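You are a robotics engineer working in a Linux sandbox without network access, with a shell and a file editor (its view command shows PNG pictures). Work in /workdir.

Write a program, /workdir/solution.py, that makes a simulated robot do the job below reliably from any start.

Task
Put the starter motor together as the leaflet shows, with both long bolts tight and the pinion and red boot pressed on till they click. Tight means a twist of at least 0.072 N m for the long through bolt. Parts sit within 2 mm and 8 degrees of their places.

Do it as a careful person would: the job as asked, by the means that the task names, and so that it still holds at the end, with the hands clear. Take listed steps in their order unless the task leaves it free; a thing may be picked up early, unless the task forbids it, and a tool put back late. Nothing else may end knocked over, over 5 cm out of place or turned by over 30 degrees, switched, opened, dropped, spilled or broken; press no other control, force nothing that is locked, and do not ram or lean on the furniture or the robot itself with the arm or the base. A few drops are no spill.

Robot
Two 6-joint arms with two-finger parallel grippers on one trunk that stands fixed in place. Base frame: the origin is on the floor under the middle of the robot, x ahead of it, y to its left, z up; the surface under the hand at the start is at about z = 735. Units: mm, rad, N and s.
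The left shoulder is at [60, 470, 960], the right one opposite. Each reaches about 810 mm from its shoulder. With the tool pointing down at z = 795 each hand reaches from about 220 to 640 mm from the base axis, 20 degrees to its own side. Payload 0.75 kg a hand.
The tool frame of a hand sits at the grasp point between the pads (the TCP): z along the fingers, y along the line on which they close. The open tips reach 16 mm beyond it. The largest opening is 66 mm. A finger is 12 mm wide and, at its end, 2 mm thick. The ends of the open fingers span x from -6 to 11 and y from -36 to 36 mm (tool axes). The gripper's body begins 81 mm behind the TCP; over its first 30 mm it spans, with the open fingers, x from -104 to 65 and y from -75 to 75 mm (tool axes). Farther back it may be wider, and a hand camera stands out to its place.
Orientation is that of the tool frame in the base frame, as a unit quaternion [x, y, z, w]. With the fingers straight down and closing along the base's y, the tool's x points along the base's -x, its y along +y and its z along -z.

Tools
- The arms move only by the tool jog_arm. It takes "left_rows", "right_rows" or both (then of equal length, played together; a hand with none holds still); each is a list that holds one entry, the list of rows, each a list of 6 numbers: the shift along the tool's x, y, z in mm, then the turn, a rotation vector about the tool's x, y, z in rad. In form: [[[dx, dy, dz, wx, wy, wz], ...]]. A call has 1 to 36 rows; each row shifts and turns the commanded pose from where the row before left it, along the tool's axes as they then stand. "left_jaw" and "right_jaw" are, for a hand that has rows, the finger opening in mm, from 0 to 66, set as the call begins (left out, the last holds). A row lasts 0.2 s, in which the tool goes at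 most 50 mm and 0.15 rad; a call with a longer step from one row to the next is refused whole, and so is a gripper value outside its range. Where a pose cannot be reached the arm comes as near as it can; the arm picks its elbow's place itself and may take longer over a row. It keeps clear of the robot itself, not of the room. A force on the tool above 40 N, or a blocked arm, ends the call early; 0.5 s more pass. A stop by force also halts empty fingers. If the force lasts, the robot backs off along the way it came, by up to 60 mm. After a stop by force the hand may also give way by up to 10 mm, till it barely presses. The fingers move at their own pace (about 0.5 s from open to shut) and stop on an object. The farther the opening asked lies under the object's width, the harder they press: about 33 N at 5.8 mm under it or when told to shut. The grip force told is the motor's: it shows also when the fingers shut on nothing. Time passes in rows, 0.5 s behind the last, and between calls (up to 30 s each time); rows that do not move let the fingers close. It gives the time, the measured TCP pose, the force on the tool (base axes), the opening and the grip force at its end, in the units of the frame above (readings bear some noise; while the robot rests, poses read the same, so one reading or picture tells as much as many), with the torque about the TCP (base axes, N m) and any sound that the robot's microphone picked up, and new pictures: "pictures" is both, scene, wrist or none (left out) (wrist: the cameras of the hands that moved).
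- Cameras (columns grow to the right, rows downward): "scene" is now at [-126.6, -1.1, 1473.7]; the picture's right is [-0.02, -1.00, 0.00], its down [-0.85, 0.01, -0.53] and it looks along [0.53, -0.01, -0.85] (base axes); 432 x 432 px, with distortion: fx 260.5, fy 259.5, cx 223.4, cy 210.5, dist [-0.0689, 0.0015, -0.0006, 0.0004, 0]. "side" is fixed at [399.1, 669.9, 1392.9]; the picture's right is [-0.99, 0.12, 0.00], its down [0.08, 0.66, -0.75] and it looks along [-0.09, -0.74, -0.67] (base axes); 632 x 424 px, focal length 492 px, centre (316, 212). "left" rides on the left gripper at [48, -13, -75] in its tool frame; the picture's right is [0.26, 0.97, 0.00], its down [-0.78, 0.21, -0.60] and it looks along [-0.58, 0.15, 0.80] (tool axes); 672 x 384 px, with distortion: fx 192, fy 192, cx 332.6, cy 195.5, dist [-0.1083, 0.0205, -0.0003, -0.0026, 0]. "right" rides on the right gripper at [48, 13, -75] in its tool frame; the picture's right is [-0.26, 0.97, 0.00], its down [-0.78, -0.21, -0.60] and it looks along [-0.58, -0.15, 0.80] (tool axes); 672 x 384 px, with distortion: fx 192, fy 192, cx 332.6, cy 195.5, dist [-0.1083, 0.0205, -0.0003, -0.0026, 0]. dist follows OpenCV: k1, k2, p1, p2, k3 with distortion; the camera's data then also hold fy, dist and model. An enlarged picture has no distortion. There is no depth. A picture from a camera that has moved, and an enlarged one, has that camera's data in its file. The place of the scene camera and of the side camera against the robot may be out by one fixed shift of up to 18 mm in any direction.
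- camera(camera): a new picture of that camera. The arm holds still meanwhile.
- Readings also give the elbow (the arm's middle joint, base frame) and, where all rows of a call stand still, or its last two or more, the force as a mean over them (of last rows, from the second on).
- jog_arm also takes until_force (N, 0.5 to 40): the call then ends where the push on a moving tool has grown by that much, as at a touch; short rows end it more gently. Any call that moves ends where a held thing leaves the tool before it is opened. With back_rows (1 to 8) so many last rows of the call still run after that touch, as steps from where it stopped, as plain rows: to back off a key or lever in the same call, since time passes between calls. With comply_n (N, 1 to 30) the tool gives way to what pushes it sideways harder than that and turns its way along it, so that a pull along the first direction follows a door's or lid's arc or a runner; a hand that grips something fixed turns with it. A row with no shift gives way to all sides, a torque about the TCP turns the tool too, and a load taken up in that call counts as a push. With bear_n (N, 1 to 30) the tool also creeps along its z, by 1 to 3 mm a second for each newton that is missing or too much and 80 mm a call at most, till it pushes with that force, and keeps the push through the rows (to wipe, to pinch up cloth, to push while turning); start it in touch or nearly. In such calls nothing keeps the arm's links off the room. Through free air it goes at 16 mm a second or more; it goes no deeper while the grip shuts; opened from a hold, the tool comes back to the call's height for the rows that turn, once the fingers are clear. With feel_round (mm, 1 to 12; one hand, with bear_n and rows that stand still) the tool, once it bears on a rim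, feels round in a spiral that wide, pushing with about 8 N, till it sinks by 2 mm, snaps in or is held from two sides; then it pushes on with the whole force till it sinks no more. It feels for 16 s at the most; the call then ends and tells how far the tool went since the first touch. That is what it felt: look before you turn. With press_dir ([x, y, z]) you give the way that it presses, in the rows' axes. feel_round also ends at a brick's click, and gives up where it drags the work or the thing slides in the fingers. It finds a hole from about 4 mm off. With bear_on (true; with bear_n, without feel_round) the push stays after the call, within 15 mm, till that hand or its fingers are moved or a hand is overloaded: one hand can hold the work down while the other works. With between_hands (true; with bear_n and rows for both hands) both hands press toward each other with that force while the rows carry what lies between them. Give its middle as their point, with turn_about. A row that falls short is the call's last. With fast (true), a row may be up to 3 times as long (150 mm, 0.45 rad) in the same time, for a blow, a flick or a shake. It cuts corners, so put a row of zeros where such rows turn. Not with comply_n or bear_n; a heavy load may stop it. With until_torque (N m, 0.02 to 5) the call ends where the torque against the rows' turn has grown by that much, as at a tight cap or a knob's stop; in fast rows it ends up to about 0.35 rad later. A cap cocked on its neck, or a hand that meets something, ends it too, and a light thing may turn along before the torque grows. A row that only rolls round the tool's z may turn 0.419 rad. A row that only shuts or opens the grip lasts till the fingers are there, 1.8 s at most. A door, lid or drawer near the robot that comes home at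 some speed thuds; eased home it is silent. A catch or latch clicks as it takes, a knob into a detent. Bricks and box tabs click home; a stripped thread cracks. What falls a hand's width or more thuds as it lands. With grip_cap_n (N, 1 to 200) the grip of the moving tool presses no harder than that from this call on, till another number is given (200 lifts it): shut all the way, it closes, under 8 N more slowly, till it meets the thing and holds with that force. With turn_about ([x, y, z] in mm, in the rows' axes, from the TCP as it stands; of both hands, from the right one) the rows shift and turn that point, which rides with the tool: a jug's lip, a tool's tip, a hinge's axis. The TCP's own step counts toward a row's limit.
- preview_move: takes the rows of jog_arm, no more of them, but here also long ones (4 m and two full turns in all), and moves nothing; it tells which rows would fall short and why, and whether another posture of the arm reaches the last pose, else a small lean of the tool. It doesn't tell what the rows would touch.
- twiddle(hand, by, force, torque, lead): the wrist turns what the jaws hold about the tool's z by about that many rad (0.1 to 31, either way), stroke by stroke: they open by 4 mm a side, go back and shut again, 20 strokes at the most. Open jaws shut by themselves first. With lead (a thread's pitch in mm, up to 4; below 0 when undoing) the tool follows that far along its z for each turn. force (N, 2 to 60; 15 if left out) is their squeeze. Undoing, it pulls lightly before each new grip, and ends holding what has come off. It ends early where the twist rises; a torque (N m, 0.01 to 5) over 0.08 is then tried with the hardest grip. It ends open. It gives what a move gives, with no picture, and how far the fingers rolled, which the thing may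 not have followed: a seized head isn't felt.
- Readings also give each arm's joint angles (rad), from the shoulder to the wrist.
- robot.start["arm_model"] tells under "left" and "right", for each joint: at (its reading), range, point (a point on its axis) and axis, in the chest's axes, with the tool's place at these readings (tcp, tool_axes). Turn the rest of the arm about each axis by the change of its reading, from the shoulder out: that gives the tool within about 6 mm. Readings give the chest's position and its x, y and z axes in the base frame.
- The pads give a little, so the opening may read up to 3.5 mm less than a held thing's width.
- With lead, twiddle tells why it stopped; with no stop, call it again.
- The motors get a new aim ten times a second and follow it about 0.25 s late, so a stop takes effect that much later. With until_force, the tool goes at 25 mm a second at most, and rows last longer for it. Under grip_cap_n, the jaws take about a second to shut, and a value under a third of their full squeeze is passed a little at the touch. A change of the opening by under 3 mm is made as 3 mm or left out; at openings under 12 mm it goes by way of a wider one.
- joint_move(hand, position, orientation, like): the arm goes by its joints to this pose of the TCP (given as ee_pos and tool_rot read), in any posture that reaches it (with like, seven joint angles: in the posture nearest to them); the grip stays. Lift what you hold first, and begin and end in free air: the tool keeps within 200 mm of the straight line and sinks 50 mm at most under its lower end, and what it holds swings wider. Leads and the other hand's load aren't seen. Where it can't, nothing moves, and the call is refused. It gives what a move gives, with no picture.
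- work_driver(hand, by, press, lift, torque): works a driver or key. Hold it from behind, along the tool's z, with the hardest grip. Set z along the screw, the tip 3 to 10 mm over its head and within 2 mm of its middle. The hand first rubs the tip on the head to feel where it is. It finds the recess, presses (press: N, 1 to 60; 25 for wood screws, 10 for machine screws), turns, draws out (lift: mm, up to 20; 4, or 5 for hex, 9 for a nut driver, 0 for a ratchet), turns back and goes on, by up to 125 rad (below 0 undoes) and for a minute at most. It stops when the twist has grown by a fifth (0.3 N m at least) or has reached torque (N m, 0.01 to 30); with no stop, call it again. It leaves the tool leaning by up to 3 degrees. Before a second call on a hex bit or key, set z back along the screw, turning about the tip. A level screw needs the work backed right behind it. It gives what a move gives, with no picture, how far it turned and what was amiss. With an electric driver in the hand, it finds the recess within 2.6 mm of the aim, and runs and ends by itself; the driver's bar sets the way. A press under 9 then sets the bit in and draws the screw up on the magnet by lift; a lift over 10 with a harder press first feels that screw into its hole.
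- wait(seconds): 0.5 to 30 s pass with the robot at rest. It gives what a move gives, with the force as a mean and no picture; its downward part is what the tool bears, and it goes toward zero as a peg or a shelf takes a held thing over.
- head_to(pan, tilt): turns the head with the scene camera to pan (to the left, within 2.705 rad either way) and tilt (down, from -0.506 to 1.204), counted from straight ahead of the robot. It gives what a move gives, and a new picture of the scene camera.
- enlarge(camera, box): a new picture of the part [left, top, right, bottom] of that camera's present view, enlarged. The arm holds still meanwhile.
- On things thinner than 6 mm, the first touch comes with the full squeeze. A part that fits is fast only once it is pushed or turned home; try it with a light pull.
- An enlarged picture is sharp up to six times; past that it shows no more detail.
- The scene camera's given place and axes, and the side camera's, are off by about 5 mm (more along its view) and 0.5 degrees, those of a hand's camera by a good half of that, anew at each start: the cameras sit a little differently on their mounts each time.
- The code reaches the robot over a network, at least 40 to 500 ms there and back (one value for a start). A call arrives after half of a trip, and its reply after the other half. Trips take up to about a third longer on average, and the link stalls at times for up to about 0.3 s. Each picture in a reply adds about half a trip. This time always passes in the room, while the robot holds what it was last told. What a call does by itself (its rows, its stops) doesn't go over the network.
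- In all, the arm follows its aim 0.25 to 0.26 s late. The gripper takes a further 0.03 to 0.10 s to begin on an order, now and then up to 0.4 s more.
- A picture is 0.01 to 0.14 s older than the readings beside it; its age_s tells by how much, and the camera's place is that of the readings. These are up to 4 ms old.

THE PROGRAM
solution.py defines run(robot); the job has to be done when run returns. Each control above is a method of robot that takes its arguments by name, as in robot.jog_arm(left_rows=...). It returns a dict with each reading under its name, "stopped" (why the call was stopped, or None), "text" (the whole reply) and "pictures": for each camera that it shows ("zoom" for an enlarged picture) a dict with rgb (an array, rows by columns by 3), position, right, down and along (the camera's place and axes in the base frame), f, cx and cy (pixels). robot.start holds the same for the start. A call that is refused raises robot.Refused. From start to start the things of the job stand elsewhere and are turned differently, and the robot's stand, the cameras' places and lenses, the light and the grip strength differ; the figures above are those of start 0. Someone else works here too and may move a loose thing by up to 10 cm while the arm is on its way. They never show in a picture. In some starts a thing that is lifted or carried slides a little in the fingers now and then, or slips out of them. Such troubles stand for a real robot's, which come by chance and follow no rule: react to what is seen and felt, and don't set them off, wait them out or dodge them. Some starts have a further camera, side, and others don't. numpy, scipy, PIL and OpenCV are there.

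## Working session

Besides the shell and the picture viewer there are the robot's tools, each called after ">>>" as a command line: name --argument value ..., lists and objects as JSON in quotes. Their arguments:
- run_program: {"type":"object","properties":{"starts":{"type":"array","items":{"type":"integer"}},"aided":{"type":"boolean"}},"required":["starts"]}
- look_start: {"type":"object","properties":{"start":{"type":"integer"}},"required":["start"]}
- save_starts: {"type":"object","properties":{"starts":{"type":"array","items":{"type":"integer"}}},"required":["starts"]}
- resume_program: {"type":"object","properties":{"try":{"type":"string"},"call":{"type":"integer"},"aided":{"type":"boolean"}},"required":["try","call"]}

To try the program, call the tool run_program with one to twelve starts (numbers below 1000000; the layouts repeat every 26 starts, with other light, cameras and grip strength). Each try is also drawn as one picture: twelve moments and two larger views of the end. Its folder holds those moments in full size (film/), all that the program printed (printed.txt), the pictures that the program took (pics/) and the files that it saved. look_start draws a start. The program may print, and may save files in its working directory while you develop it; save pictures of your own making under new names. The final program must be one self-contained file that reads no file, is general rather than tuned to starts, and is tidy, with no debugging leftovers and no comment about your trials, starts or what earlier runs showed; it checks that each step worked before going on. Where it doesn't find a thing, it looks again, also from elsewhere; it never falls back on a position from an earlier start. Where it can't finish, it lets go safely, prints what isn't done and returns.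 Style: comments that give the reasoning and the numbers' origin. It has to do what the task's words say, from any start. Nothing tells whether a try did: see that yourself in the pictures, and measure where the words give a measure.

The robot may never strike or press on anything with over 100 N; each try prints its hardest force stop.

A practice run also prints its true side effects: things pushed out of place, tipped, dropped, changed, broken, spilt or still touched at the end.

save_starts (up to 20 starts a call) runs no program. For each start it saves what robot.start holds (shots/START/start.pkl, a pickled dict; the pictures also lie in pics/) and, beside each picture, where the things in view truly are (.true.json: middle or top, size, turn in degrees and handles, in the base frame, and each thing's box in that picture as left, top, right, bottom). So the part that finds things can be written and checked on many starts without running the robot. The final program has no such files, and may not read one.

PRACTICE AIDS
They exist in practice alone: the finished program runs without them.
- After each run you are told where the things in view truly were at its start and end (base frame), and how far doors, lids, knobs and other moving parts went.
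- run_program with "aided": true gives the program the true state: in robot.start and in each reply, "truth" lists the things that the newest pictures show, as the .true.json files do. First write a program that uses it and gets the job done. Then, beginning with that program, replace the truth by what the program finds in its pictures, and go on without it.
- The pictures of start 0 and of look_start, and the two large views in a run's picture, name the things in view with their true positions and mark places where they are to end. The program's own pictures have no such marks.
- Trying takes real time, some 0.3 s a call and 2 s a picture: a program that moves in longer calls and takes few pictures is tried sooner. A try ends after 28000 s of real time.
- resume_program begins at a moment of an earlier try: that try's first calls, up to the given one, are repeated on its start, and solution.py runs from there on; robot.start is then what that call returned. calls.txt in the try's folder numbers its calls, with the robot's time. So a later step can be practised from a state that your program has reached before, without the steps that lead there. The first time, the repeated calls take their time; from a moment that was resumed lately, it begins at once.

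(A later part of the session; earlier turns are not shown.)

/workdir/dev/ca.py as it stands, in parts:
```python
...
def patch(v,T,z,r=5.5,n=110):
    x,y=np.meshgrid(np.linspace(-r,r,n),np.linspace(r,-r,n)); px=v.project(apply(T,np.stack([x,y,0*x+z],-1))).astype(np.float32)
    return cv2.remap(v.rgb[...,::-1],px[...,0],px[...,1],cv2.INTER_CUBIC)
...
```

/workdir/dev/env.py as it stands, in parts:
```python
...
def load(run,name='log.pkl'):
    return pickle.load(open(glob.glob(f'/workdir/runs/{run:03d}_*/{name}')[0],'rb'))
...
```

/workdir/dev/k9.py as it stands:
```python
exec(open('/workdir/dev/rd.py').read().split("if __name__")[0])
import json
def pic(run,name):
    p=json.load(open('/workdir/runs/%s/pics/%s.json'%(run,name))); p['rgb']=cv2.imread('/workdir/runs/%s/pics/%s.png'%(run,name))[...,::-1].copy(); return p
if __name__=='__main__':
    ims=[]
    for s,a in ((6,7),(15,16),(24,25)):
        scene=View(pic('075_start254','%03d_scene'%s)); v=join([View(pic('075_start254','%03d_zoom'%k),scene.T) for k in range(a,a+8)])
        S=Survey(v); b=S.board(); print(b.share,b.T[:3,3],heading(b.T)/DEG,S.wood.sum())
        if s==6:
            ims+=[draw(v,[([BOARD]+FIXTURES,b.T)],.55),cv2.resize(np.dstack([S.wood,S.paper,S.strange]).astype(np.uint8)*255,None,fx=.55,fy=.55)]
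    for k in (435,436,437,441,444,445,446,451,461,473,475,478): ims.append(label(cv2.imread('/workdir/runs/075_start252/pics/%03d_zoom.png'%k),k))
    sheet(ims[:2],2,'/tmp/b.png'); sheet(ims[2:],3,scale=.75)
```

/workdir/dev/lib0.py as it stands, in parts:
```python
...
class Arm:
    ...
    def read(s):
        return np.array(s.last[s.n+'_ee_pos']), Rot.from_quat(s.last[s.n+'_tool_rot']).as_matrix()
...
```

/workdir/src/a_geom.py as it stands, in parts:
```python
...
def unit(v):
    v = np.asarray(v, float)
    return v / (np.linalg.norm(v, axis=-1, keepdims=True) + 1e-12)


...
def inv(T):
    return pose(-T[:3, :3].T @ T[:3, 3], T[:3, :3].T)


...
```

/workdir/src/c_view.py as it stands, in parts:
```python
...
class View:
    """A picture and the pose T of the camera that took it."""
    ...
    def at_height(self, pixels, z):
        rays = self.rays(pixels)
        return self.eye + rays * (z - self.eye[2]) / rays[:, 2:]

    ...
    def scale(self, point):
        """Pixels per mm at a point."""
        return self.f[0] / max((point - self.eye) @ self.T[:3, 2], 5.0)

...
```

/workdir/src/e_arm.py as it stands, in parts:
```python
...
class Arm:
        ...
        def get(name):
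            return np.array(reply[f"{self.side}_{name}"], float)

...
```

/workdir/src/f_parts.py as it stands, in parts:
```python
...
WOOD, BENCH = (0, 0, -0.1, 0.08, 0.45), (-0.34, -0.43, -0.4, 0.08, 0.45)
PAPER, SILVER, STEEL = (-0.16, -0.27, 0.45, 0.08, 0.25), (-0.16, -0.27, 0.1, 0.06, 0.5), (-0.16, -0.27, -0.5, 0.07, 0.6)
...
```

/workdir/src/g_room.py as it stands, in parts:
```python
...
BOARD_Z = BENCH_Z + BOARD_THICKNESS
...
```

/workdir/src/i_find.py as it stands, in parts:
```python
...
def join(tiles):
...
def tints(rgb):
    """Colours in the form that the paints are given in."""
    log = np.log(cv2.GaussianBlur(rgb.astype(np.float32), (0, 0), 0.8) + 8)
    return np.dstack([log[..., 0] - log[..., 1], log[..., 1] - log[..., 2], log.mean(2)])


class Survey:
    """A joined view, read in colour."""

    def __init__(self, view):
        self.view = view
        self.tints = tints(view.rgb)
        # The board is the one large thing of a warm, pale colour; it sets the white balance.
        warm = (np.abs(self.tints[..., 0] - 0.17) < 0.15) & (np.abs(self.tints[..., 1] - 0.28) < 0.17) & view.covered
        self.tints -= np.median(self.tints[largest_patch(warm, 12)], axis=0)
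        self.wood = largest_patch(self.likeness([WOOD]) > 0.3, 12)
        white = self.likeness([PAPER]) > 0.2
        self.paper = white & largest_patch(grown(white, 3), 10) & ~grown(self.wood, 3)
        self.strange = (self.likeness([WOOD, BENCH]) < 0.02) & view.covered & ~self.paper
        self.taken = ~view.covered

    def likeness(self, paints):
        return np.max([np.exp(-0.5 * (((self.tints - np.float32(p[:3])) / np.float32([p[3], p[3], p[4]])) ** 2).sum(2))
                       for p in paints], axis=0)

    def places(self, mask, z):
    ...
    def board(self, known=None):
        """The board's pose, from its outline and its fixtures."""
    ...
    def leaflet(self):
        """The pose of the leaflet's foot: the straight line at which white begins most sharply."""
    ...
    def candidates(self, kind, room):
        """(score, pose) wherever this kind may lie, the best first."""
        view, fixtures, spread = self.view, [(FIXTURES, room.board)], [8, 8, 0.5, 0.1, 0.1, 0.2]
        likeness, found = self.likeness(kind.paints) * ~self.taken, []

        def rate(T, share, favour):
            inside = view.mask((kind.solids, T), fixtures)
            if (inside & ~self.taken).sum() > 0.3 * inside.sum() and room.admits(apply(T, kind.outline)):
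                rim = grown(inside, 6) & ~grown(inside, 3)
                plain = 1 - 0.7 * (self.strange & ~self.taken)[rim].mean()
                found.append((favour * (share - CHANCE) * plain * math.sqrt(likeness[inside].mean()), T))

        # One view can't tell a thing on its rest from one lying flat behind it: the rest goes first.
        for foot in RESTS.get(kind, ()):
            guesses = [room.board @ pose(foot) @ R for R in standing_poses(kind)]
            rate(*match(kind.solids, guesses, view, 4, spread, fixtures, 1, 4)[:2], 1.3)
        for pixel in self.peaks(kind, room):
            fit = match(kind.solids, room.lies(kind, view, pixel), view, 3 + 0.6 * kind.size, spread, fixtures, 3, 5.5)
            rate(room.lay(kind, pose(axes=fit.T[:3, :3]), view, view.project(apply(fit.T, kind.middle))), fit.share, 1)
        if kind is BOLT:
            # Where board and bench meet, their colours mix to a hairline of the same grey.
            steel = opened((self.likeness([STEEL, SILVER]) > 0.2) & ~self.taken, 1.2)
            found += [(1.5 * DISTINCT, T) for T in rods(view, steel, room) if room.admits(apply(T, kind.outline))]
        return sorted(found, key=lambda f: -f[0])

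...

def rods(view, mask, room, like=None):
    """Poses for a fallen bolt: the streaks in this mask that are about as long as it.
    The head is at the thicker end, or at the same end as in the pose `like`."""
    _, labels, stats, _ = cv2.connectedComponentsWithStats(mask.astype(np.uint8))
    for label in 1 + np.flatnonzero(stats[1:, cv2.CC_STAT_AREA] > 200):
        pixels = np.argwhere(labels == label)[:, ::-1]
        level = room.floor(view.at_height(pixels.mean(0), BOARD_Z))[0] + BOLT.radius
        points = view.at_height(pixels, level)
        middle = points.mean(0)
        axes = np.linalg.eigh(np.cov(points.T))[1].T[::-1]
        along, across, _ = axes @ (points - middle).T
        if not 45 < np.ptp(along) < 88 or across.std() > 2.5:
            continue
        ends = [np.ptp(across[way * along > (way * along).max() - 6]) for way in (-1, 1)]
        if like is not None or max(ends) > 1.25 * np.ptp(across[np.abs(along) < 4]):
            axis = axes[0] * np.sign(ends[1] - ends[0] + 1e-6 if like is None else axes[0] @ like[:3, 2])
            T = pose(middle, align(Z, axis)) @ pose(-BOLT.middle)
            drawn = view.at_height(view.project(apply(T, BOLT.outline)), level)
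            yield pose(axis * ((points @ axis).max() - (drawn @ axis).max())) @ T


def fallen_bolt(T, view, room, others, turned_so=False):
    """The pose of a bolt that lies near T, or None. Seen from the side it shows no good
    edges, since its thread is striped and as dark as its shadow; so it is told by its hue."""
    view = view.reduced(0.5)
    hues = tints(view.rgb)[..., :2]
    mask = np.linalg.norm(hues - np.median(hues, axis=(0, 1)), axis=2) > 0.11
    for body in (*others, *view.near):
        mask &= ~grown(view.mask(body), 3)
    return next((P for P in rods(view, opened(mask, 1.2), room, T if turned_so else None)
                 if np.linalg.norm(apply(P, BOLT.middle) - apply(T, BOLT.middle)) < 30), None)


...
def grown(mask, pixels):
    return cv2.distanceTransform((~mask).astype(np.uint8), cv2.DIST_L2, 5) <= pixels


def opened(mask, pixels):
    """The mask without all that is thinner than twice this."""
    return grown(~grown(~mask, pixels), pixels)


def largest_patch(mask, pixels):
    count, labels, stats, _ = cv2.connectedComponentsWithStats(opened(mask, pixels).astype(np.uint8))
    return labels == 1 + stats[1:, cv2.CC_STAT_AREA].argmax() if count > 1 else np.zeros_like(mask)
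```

View /tmp/b.png

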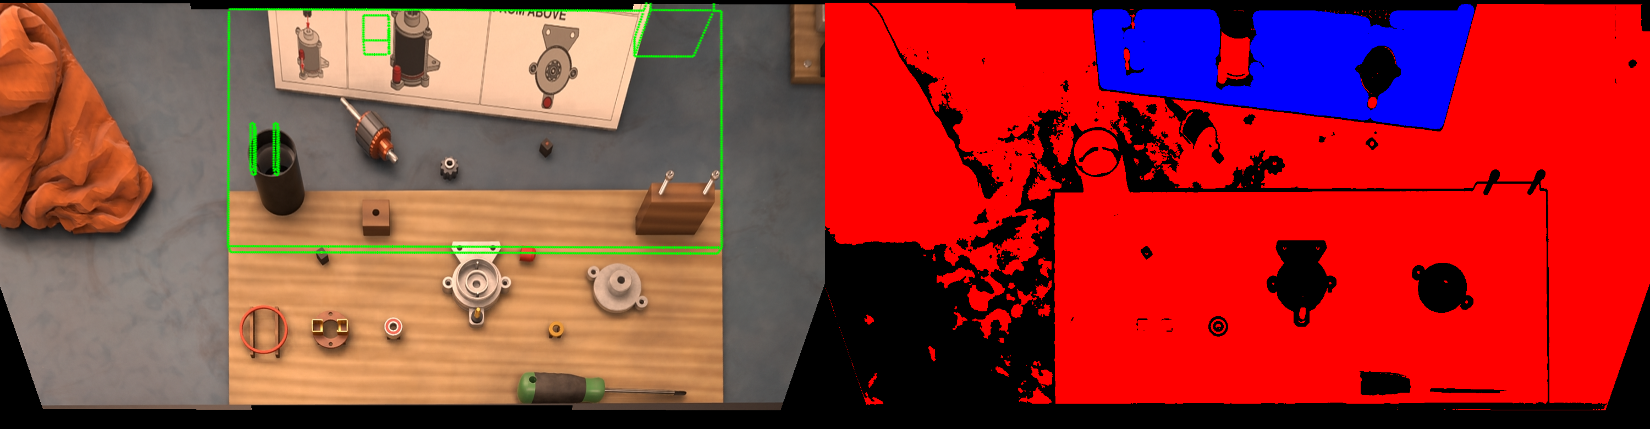

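View /tmp/a.png

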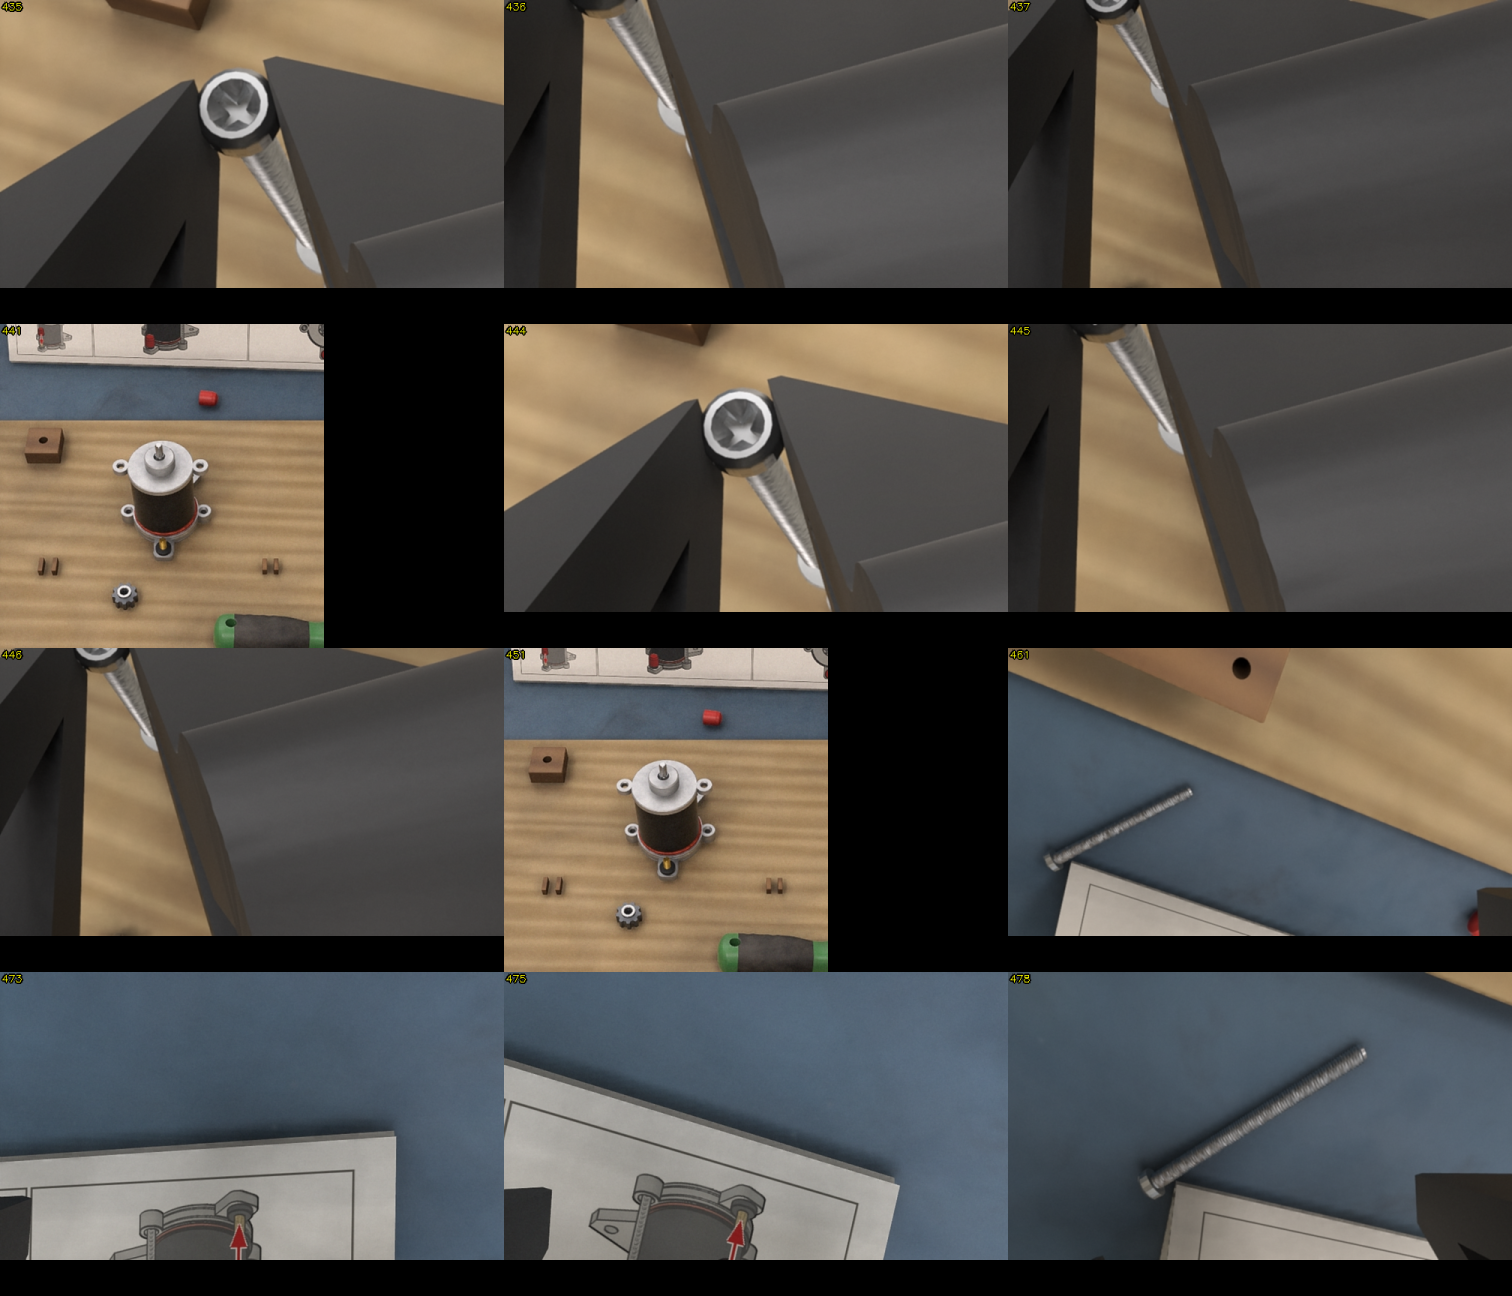

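```bash
cd /workdir && python3 - <<'EOF'
def sub(f,a,b):
    s=open(f).read(); assert s.count(a)==1,(f,a,s.count(a)); open(f,'w').write(s.replace(a,b))
sub('src/i_find.py','''        self.tints = tints(view.rgb)
        # The board is the one large thing of a warm, pale colour; it sets the white balance.
        warm = (np.abs(self.tints[..., 0] - 0.17) < 0.15) & (np.abs(self.tints[..., 1] - 0.28) < 0.17) & view.covered
        self.tints -= np.median(self.tints[largest_patch(warm, 12)], axis=0)
''','''        self.tints = tints(view.rgb)
        self.tints -= wood_tint(self.tints[::3, ::3], view.covered[::3, ::3])
''')
sub('src/i_find.py','''        return np.max([np.exp(-0.5 * (((self.tints - np.float32(p[:3])) / np.float32([p[3], p[3], p[4]])) ** 2).sum(2))
                       for p in paints], axis=0)
''','''        return np.max([resemblance(self.tints, paint) for paint in paints], axis=0)
''')
sub('src/i_find.py','''class Survey:
''','''def resemblance(colours, paint):
    return np.exp(-0.5 * (((colours - np.float32(paint[:3])) / np.float32([paint[3], paint[3], paint[4]])) ** 2).sum(-1))


def wood_tint(colours, covered):
    """The board's colour, which sets the white balance. It is a large patch of a warm, pale colour; but in a
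    warm light so is the leaflet. So plain, warm and cold light are tried, to see in which the bench fits too."""
    patches = [largest_patch((np.abs(colours[..., :2] - hue) < (0.15, 0.17)).all(2) & covered, 4)
               for hue in ((0.17, 0.28), (0.36, 0.4), (0.0, 0.18))]
    return max((np.median(colours[patch], axis=0) for patch in patches if patch.any()), default=np.float32([0.17, 0.28, 5]),
               key=lambda tint: sum(resemblance(colours[covered] - tint, paint).sum() for paint in (WOOD, BENCH, PAPER)))


class Survey:
''')
sub('src/i_find.py','''            steel = opened((self.likeness([STEEL, SILVER]) > 0.2) & ~self.taken, 1.2)
''','''            steel = (self.likeness([STEEL, SILVER]) > 0.2) & ~self.taken
''')
sub('src/i_find.py','''            # Where board and bench meet, their colours mix to a hairline of the same grey.
''','')
sub('src/i_find.py','''    _, labels, stats, _ = cv2.connectedComponentsWithStats(mask.astype(np.uint8))
    for label in 1 +''','''    # Left out: the hairline where the colours of board and bench mix, and all broad things that a bolt may touch.
    broad = 6 * view.scale(view.at_height(np.array([view.width, view.height]) / 2, BOARD_Z)[0])
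    mask = opened(mask & ~grown(opened(mask, broad), broad / 2), 1.2)
    _, labels, stats, _ = cv2.connectedComponentsWithStats(mask.astype(np.uint8))
    for label in 1 +''')
sub('src/i_find.py','rods(view, opened(mask, 1.2), room,','rods(view, mask, room,')
EOF
cat > dev/k10.py <<'EOF'
src=open('dev/k9.py').read(); exec(src[:src.rindex("if __name__")])
for run in sorted(glob.glob('/workdir/runs/075_*')):
    run=os.path.basename(run); f=sorted(glob.glob('/workdir/runs/%s/pics/00[1-9]_scene.json'%run))[0]; s=int(os.path.basename(f)[:3])
    scene=View(pic(run,'%03d_scene'%s)); ks=[]
    for k in range(s+1,s+13):
        if not os.path.exists('/workdir/runs/%s/pics/%03d_zoom.json'%(run,k)): break
        ks.append(k)
    v=join([View(pic(run,'%03d_zoom'%k),scene.T) for k in ks]); c=tints(v.rgb)
    warm=(np.abs(c[...,0]-.17)<.15)&(np.abs(c[...,1]-.28)<.17)&v.covered
    S=Survey(v); b=S.board(); print(run,np.median(c[largest_patch(warm,12)],axis=0),wood_tint(c[::3,::3],v.covered[::3,::3]),round(b.share,2),b.T[:3,3].round(0),S.leaflet() is not None,flush=True)
EOF
cat > dev/k11.py <<'EOF'
exec(open('/workdir/dev/rd.py').read().split("if __name__")[0])
for f in sorted(glob.glob('/workdir/runs/071*/log.pkl')+glob.glob('/workdir/runs/06[35]*/log.pkl')):
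    d=pickle.load(open(f,'rb')); last=-99
    for e in d['log']:
        if e['tag']=='note' and e['what']=='motor' and e.get('held') and e['held'][0]=='through bolt':
            if e['n']>last+25:
                T=e['tool']; m=(inv(T)@e['cam'])[:3,3]; w=unit((e['T'][:3,3]-e['held'][1][:3,3])*[1,1,0]); ax=T[:3,:3].T@e['held'][1][:3,2]
                print(f[14:26],e['n'],'side %.2f x %.2f lean %.0f share %.2f len %d'%(w@T[:3,1]*np.sign(m[1]),w@T[:3,0],math.degrees(math.asin(-ax[0])),e['share'],e['length']))
            last=e['n']
EOF
(python3 dev/k10.py > /tmp/k10.txt 2>&1 &) ; python3 dev/k11.py | sort -k4,4n; sleep 8; cat /tmp/k10.txt
```

```text
063_start131 405 side -1.00 x -0.01 lean -0 share 0.51 len 4245
063_start135 558 side -1.00 x -0.06 lean 5 share 0.45 len 4305
065_start159 388 side -1.00 x -0.00 lean 4 share 0.54 len 4422
065_start176 405 side -1.00 x -0.02 lean 6 share 0.51 len 4248
065_start177 381 side -1.00 x -0.02 lean 5 share 0.52 len 4314
065_start180 387 side -1.00 x -0.05 lean -1 share 0.51 len 4149
071_start209 386 side -1.00 x -0.06 lean -1 share 0.54 len 4218
071_start211 458 side -1.00 x 0.01 lean 5 share 0.53 len 4464
071_start213 427 side -1.00 x 0.02 lean 5 share 0.51 len 4239
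071_start218 452 side -1.00 x 0.00 lean 4 share 0.54 len 4215
063_start134 430 side -0.98 x 0.19 lean 18 share 0.56 len 3999
063_start144 430 side -0.98 x 0.19 lean 17 share 0.58 len 4134
065_start163 415 side -0.97 x 0.23 lean 18 share 0.55 len 3969
065_start175 380 side -0.97 x 0.25 lean 19 share 0.57 len 3903
063_start130 489 side -0.96 x 0.26 lean 17 share 0.58 len 3963
071_start212 477 side -0.96 x 0.26 lean 18 share 0.58 len 3822
071_start215 395 side -0.96 x 0.27 lean 18 share 0.56 len 4002
063_start146 370 side -0.91 x 0.36 lean 24 share 0.59 len 3672
063_start136 500 side -0.89 x 0.34 lean 43 share 0.44 len 3249
065_start174 385 side -0.89 x 0.36 lean 42 share 0.42 len 3030
071_start216 479 side -0.89 x 0.39 lean 30 share 0.56 len 3630
065_start178 421 side -0.88 x 0.44 lean 24 share 0.61 len 3642
071_start208 471 side -0.88 x 0.47 lean 16 share 0.58 len 3732
071_start214 421 side -0.88 x 0.36 lean 44 share 0.45 len 2883
065_start173 500 side -0.87 x 0.47 lean 16 share 0.60 len 3741
063_start132 450 side -0.86 x 0.48 lean 24 share 0.57 len 3684
065_start164 419 side -0.86 x 0.44 lean 30 share 0.53 len 3606
063_start142 430 side -0.85 x 0.49 lean 23 share 0.59 len 3636
065_start181 487 side -0.85 x 0.48 lean 24 share 0.52 len 3570
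071_start210 389 side -0.85 x 0.47 lean 23 share 0.60 len 3678
063_start141 382 side -0.53 x 0.71 lean 30 share 0.48 len 2412
063_start145 368 side -0.50 x 0.73 lean 35 share 0.47 len 2340
063_start145 450 side -0.48 x 0.75 lean 34 share 0.37 len 2334
071_start219 372 side -0.46 x 0.78 lean 30 share 0.48 len 2259
065_start174 430 side 0.73 x -0.63 lean 24 share 0.54 len 3813
063_start136 543 side 0.83 x -0.51 lean 23 share 0.47 len 4308
063_start141 421 side 0.83 x -0.48 lean 24 share 0.51 len 4197
071_start214 464 side 0.85 x -0.48 lean 24 share 0.43 len 4188
071_start219 415 side 0.87 x -0.47 lean 17 share 0.51 len 4410
071_start216 524 side 0.94 x -0.32 lean 18 share 0.52 len 4098
063_start134 483 side 0.95 x -0.33 lean -0 share 0.44 len 4323
065_start164 464 side 0.95 x -0.28 lean 18 share 0.56 len 4089
065_start178 464 side 0.96 x -0.27 lean 12 share 0.58 len 4311
065_start180 430 side 0.96 x -0.29 lean -1 share 0.42 len 4227
065_start181 534 side 0.96 x -0.28 lean 11 share 0.43 len 4389
065_start173 544 side 0.97 x -0.26 lean 5 share 0.50 len 4527
071_start210 431 side 0.97 x -0.25 lean 11 share 0.48 len 4389
063_start146 414 side 0.99 x -0.14 lean 11 share 0.46 len 4365
063_start130 529 side 1.00 x 0.01 lean 5 share 0.52 len 4143
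063_start132 488 side 1.00 x -0.00 lean 11 share 0.48 len 3999
063_start135 600 side 1.00 x -0.09 lean 1 share 0.50 len 4191
063_start144 475 side 1.00 x 0.07 lean 6 share 0.55 len 4182
065_start159 432 side 1.00 x 0.01 lean -1 share 0.46 len 4188
065_start163 459 side 1.00 x -0.05 lean -1 share 0.46 len 4191
065_start175 429 side 1.00 x -0.00 lean -0 share 0.54 len 4083
065_start176 447 side 1.00 x 0.02 lean 0 share 0.53 len 4041
065_start177 426 side 1.00 x -0.04 lean -1 share 0.45 len 4056
071_start208 518 side 1.00 x 0.02 lean 3 share 0.51 len 4077
071_start211 500 side 1.00 x -0.01 lean -0 share 0.51 len 4311
071_start212 521 side 1.00 x -0.04 lean -1 share 0.49 len 3987
071_start213 470 side 1.00 x -0.03 lean -1 share 0.50 len 4044
071_start215 442 side 1.00 x -0.02 lean 0 share 0.49 len 4260
071_start218 496 side 1.00 x -0.00 lean -1 share 0.55 len 4068
075_start246 [0.15 0.24 5.02] [0.15 0.24 5.02] 0.61 [386.   7. 752.] True
075_start247 [0.13 0.24 5.09] [0.13 0.24 5.09] 0.62 [ 450. -145.  755.] True
075_start248 [0.18 0.26 5.24] [0.18 0.26 5.24] 0.64 [409. -28. 752.] True
075_start249 [0.13 0.23 4.93] [0.12 0.22 4.95] 0.54 [341.  60. 745.] True
075_start250 [0.12 0.24 4.89] [0.12 0.24 4.89] 0.57 [322.  39. 749.] True
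075_start251 [0.12 0.26 4.9 ] [0.12 0.26 4.9 ] 0.6 [382. -32. 733.] True
075_start252 [0.19 0.29 4.89] [0.19 0.29 4.89] 0.61 [392.  76. 748.] True
075_start253 [0.18 0.22 5.09] [0.18 0.22 5.09] 0.57 [339. -24. 755.] True
075_start254 [0.22 0.19 5.36] [0.36 0.43 4.99] 0.6 [346. -77. 743.] True
075_start255 [0.15 0.27 4.88] [0.15 0.27 4.88] 0.63 [ 392. -112.  740.] True
075_start256 [0.13 0.26 5.16] [0.13 0.26 5.16] 0.59 [354.  25. 745.] True
075_start257 [0.17 0.25 5.06] [0.17 0.25 5.06] 0.59 [313. -82. 751.] True
```

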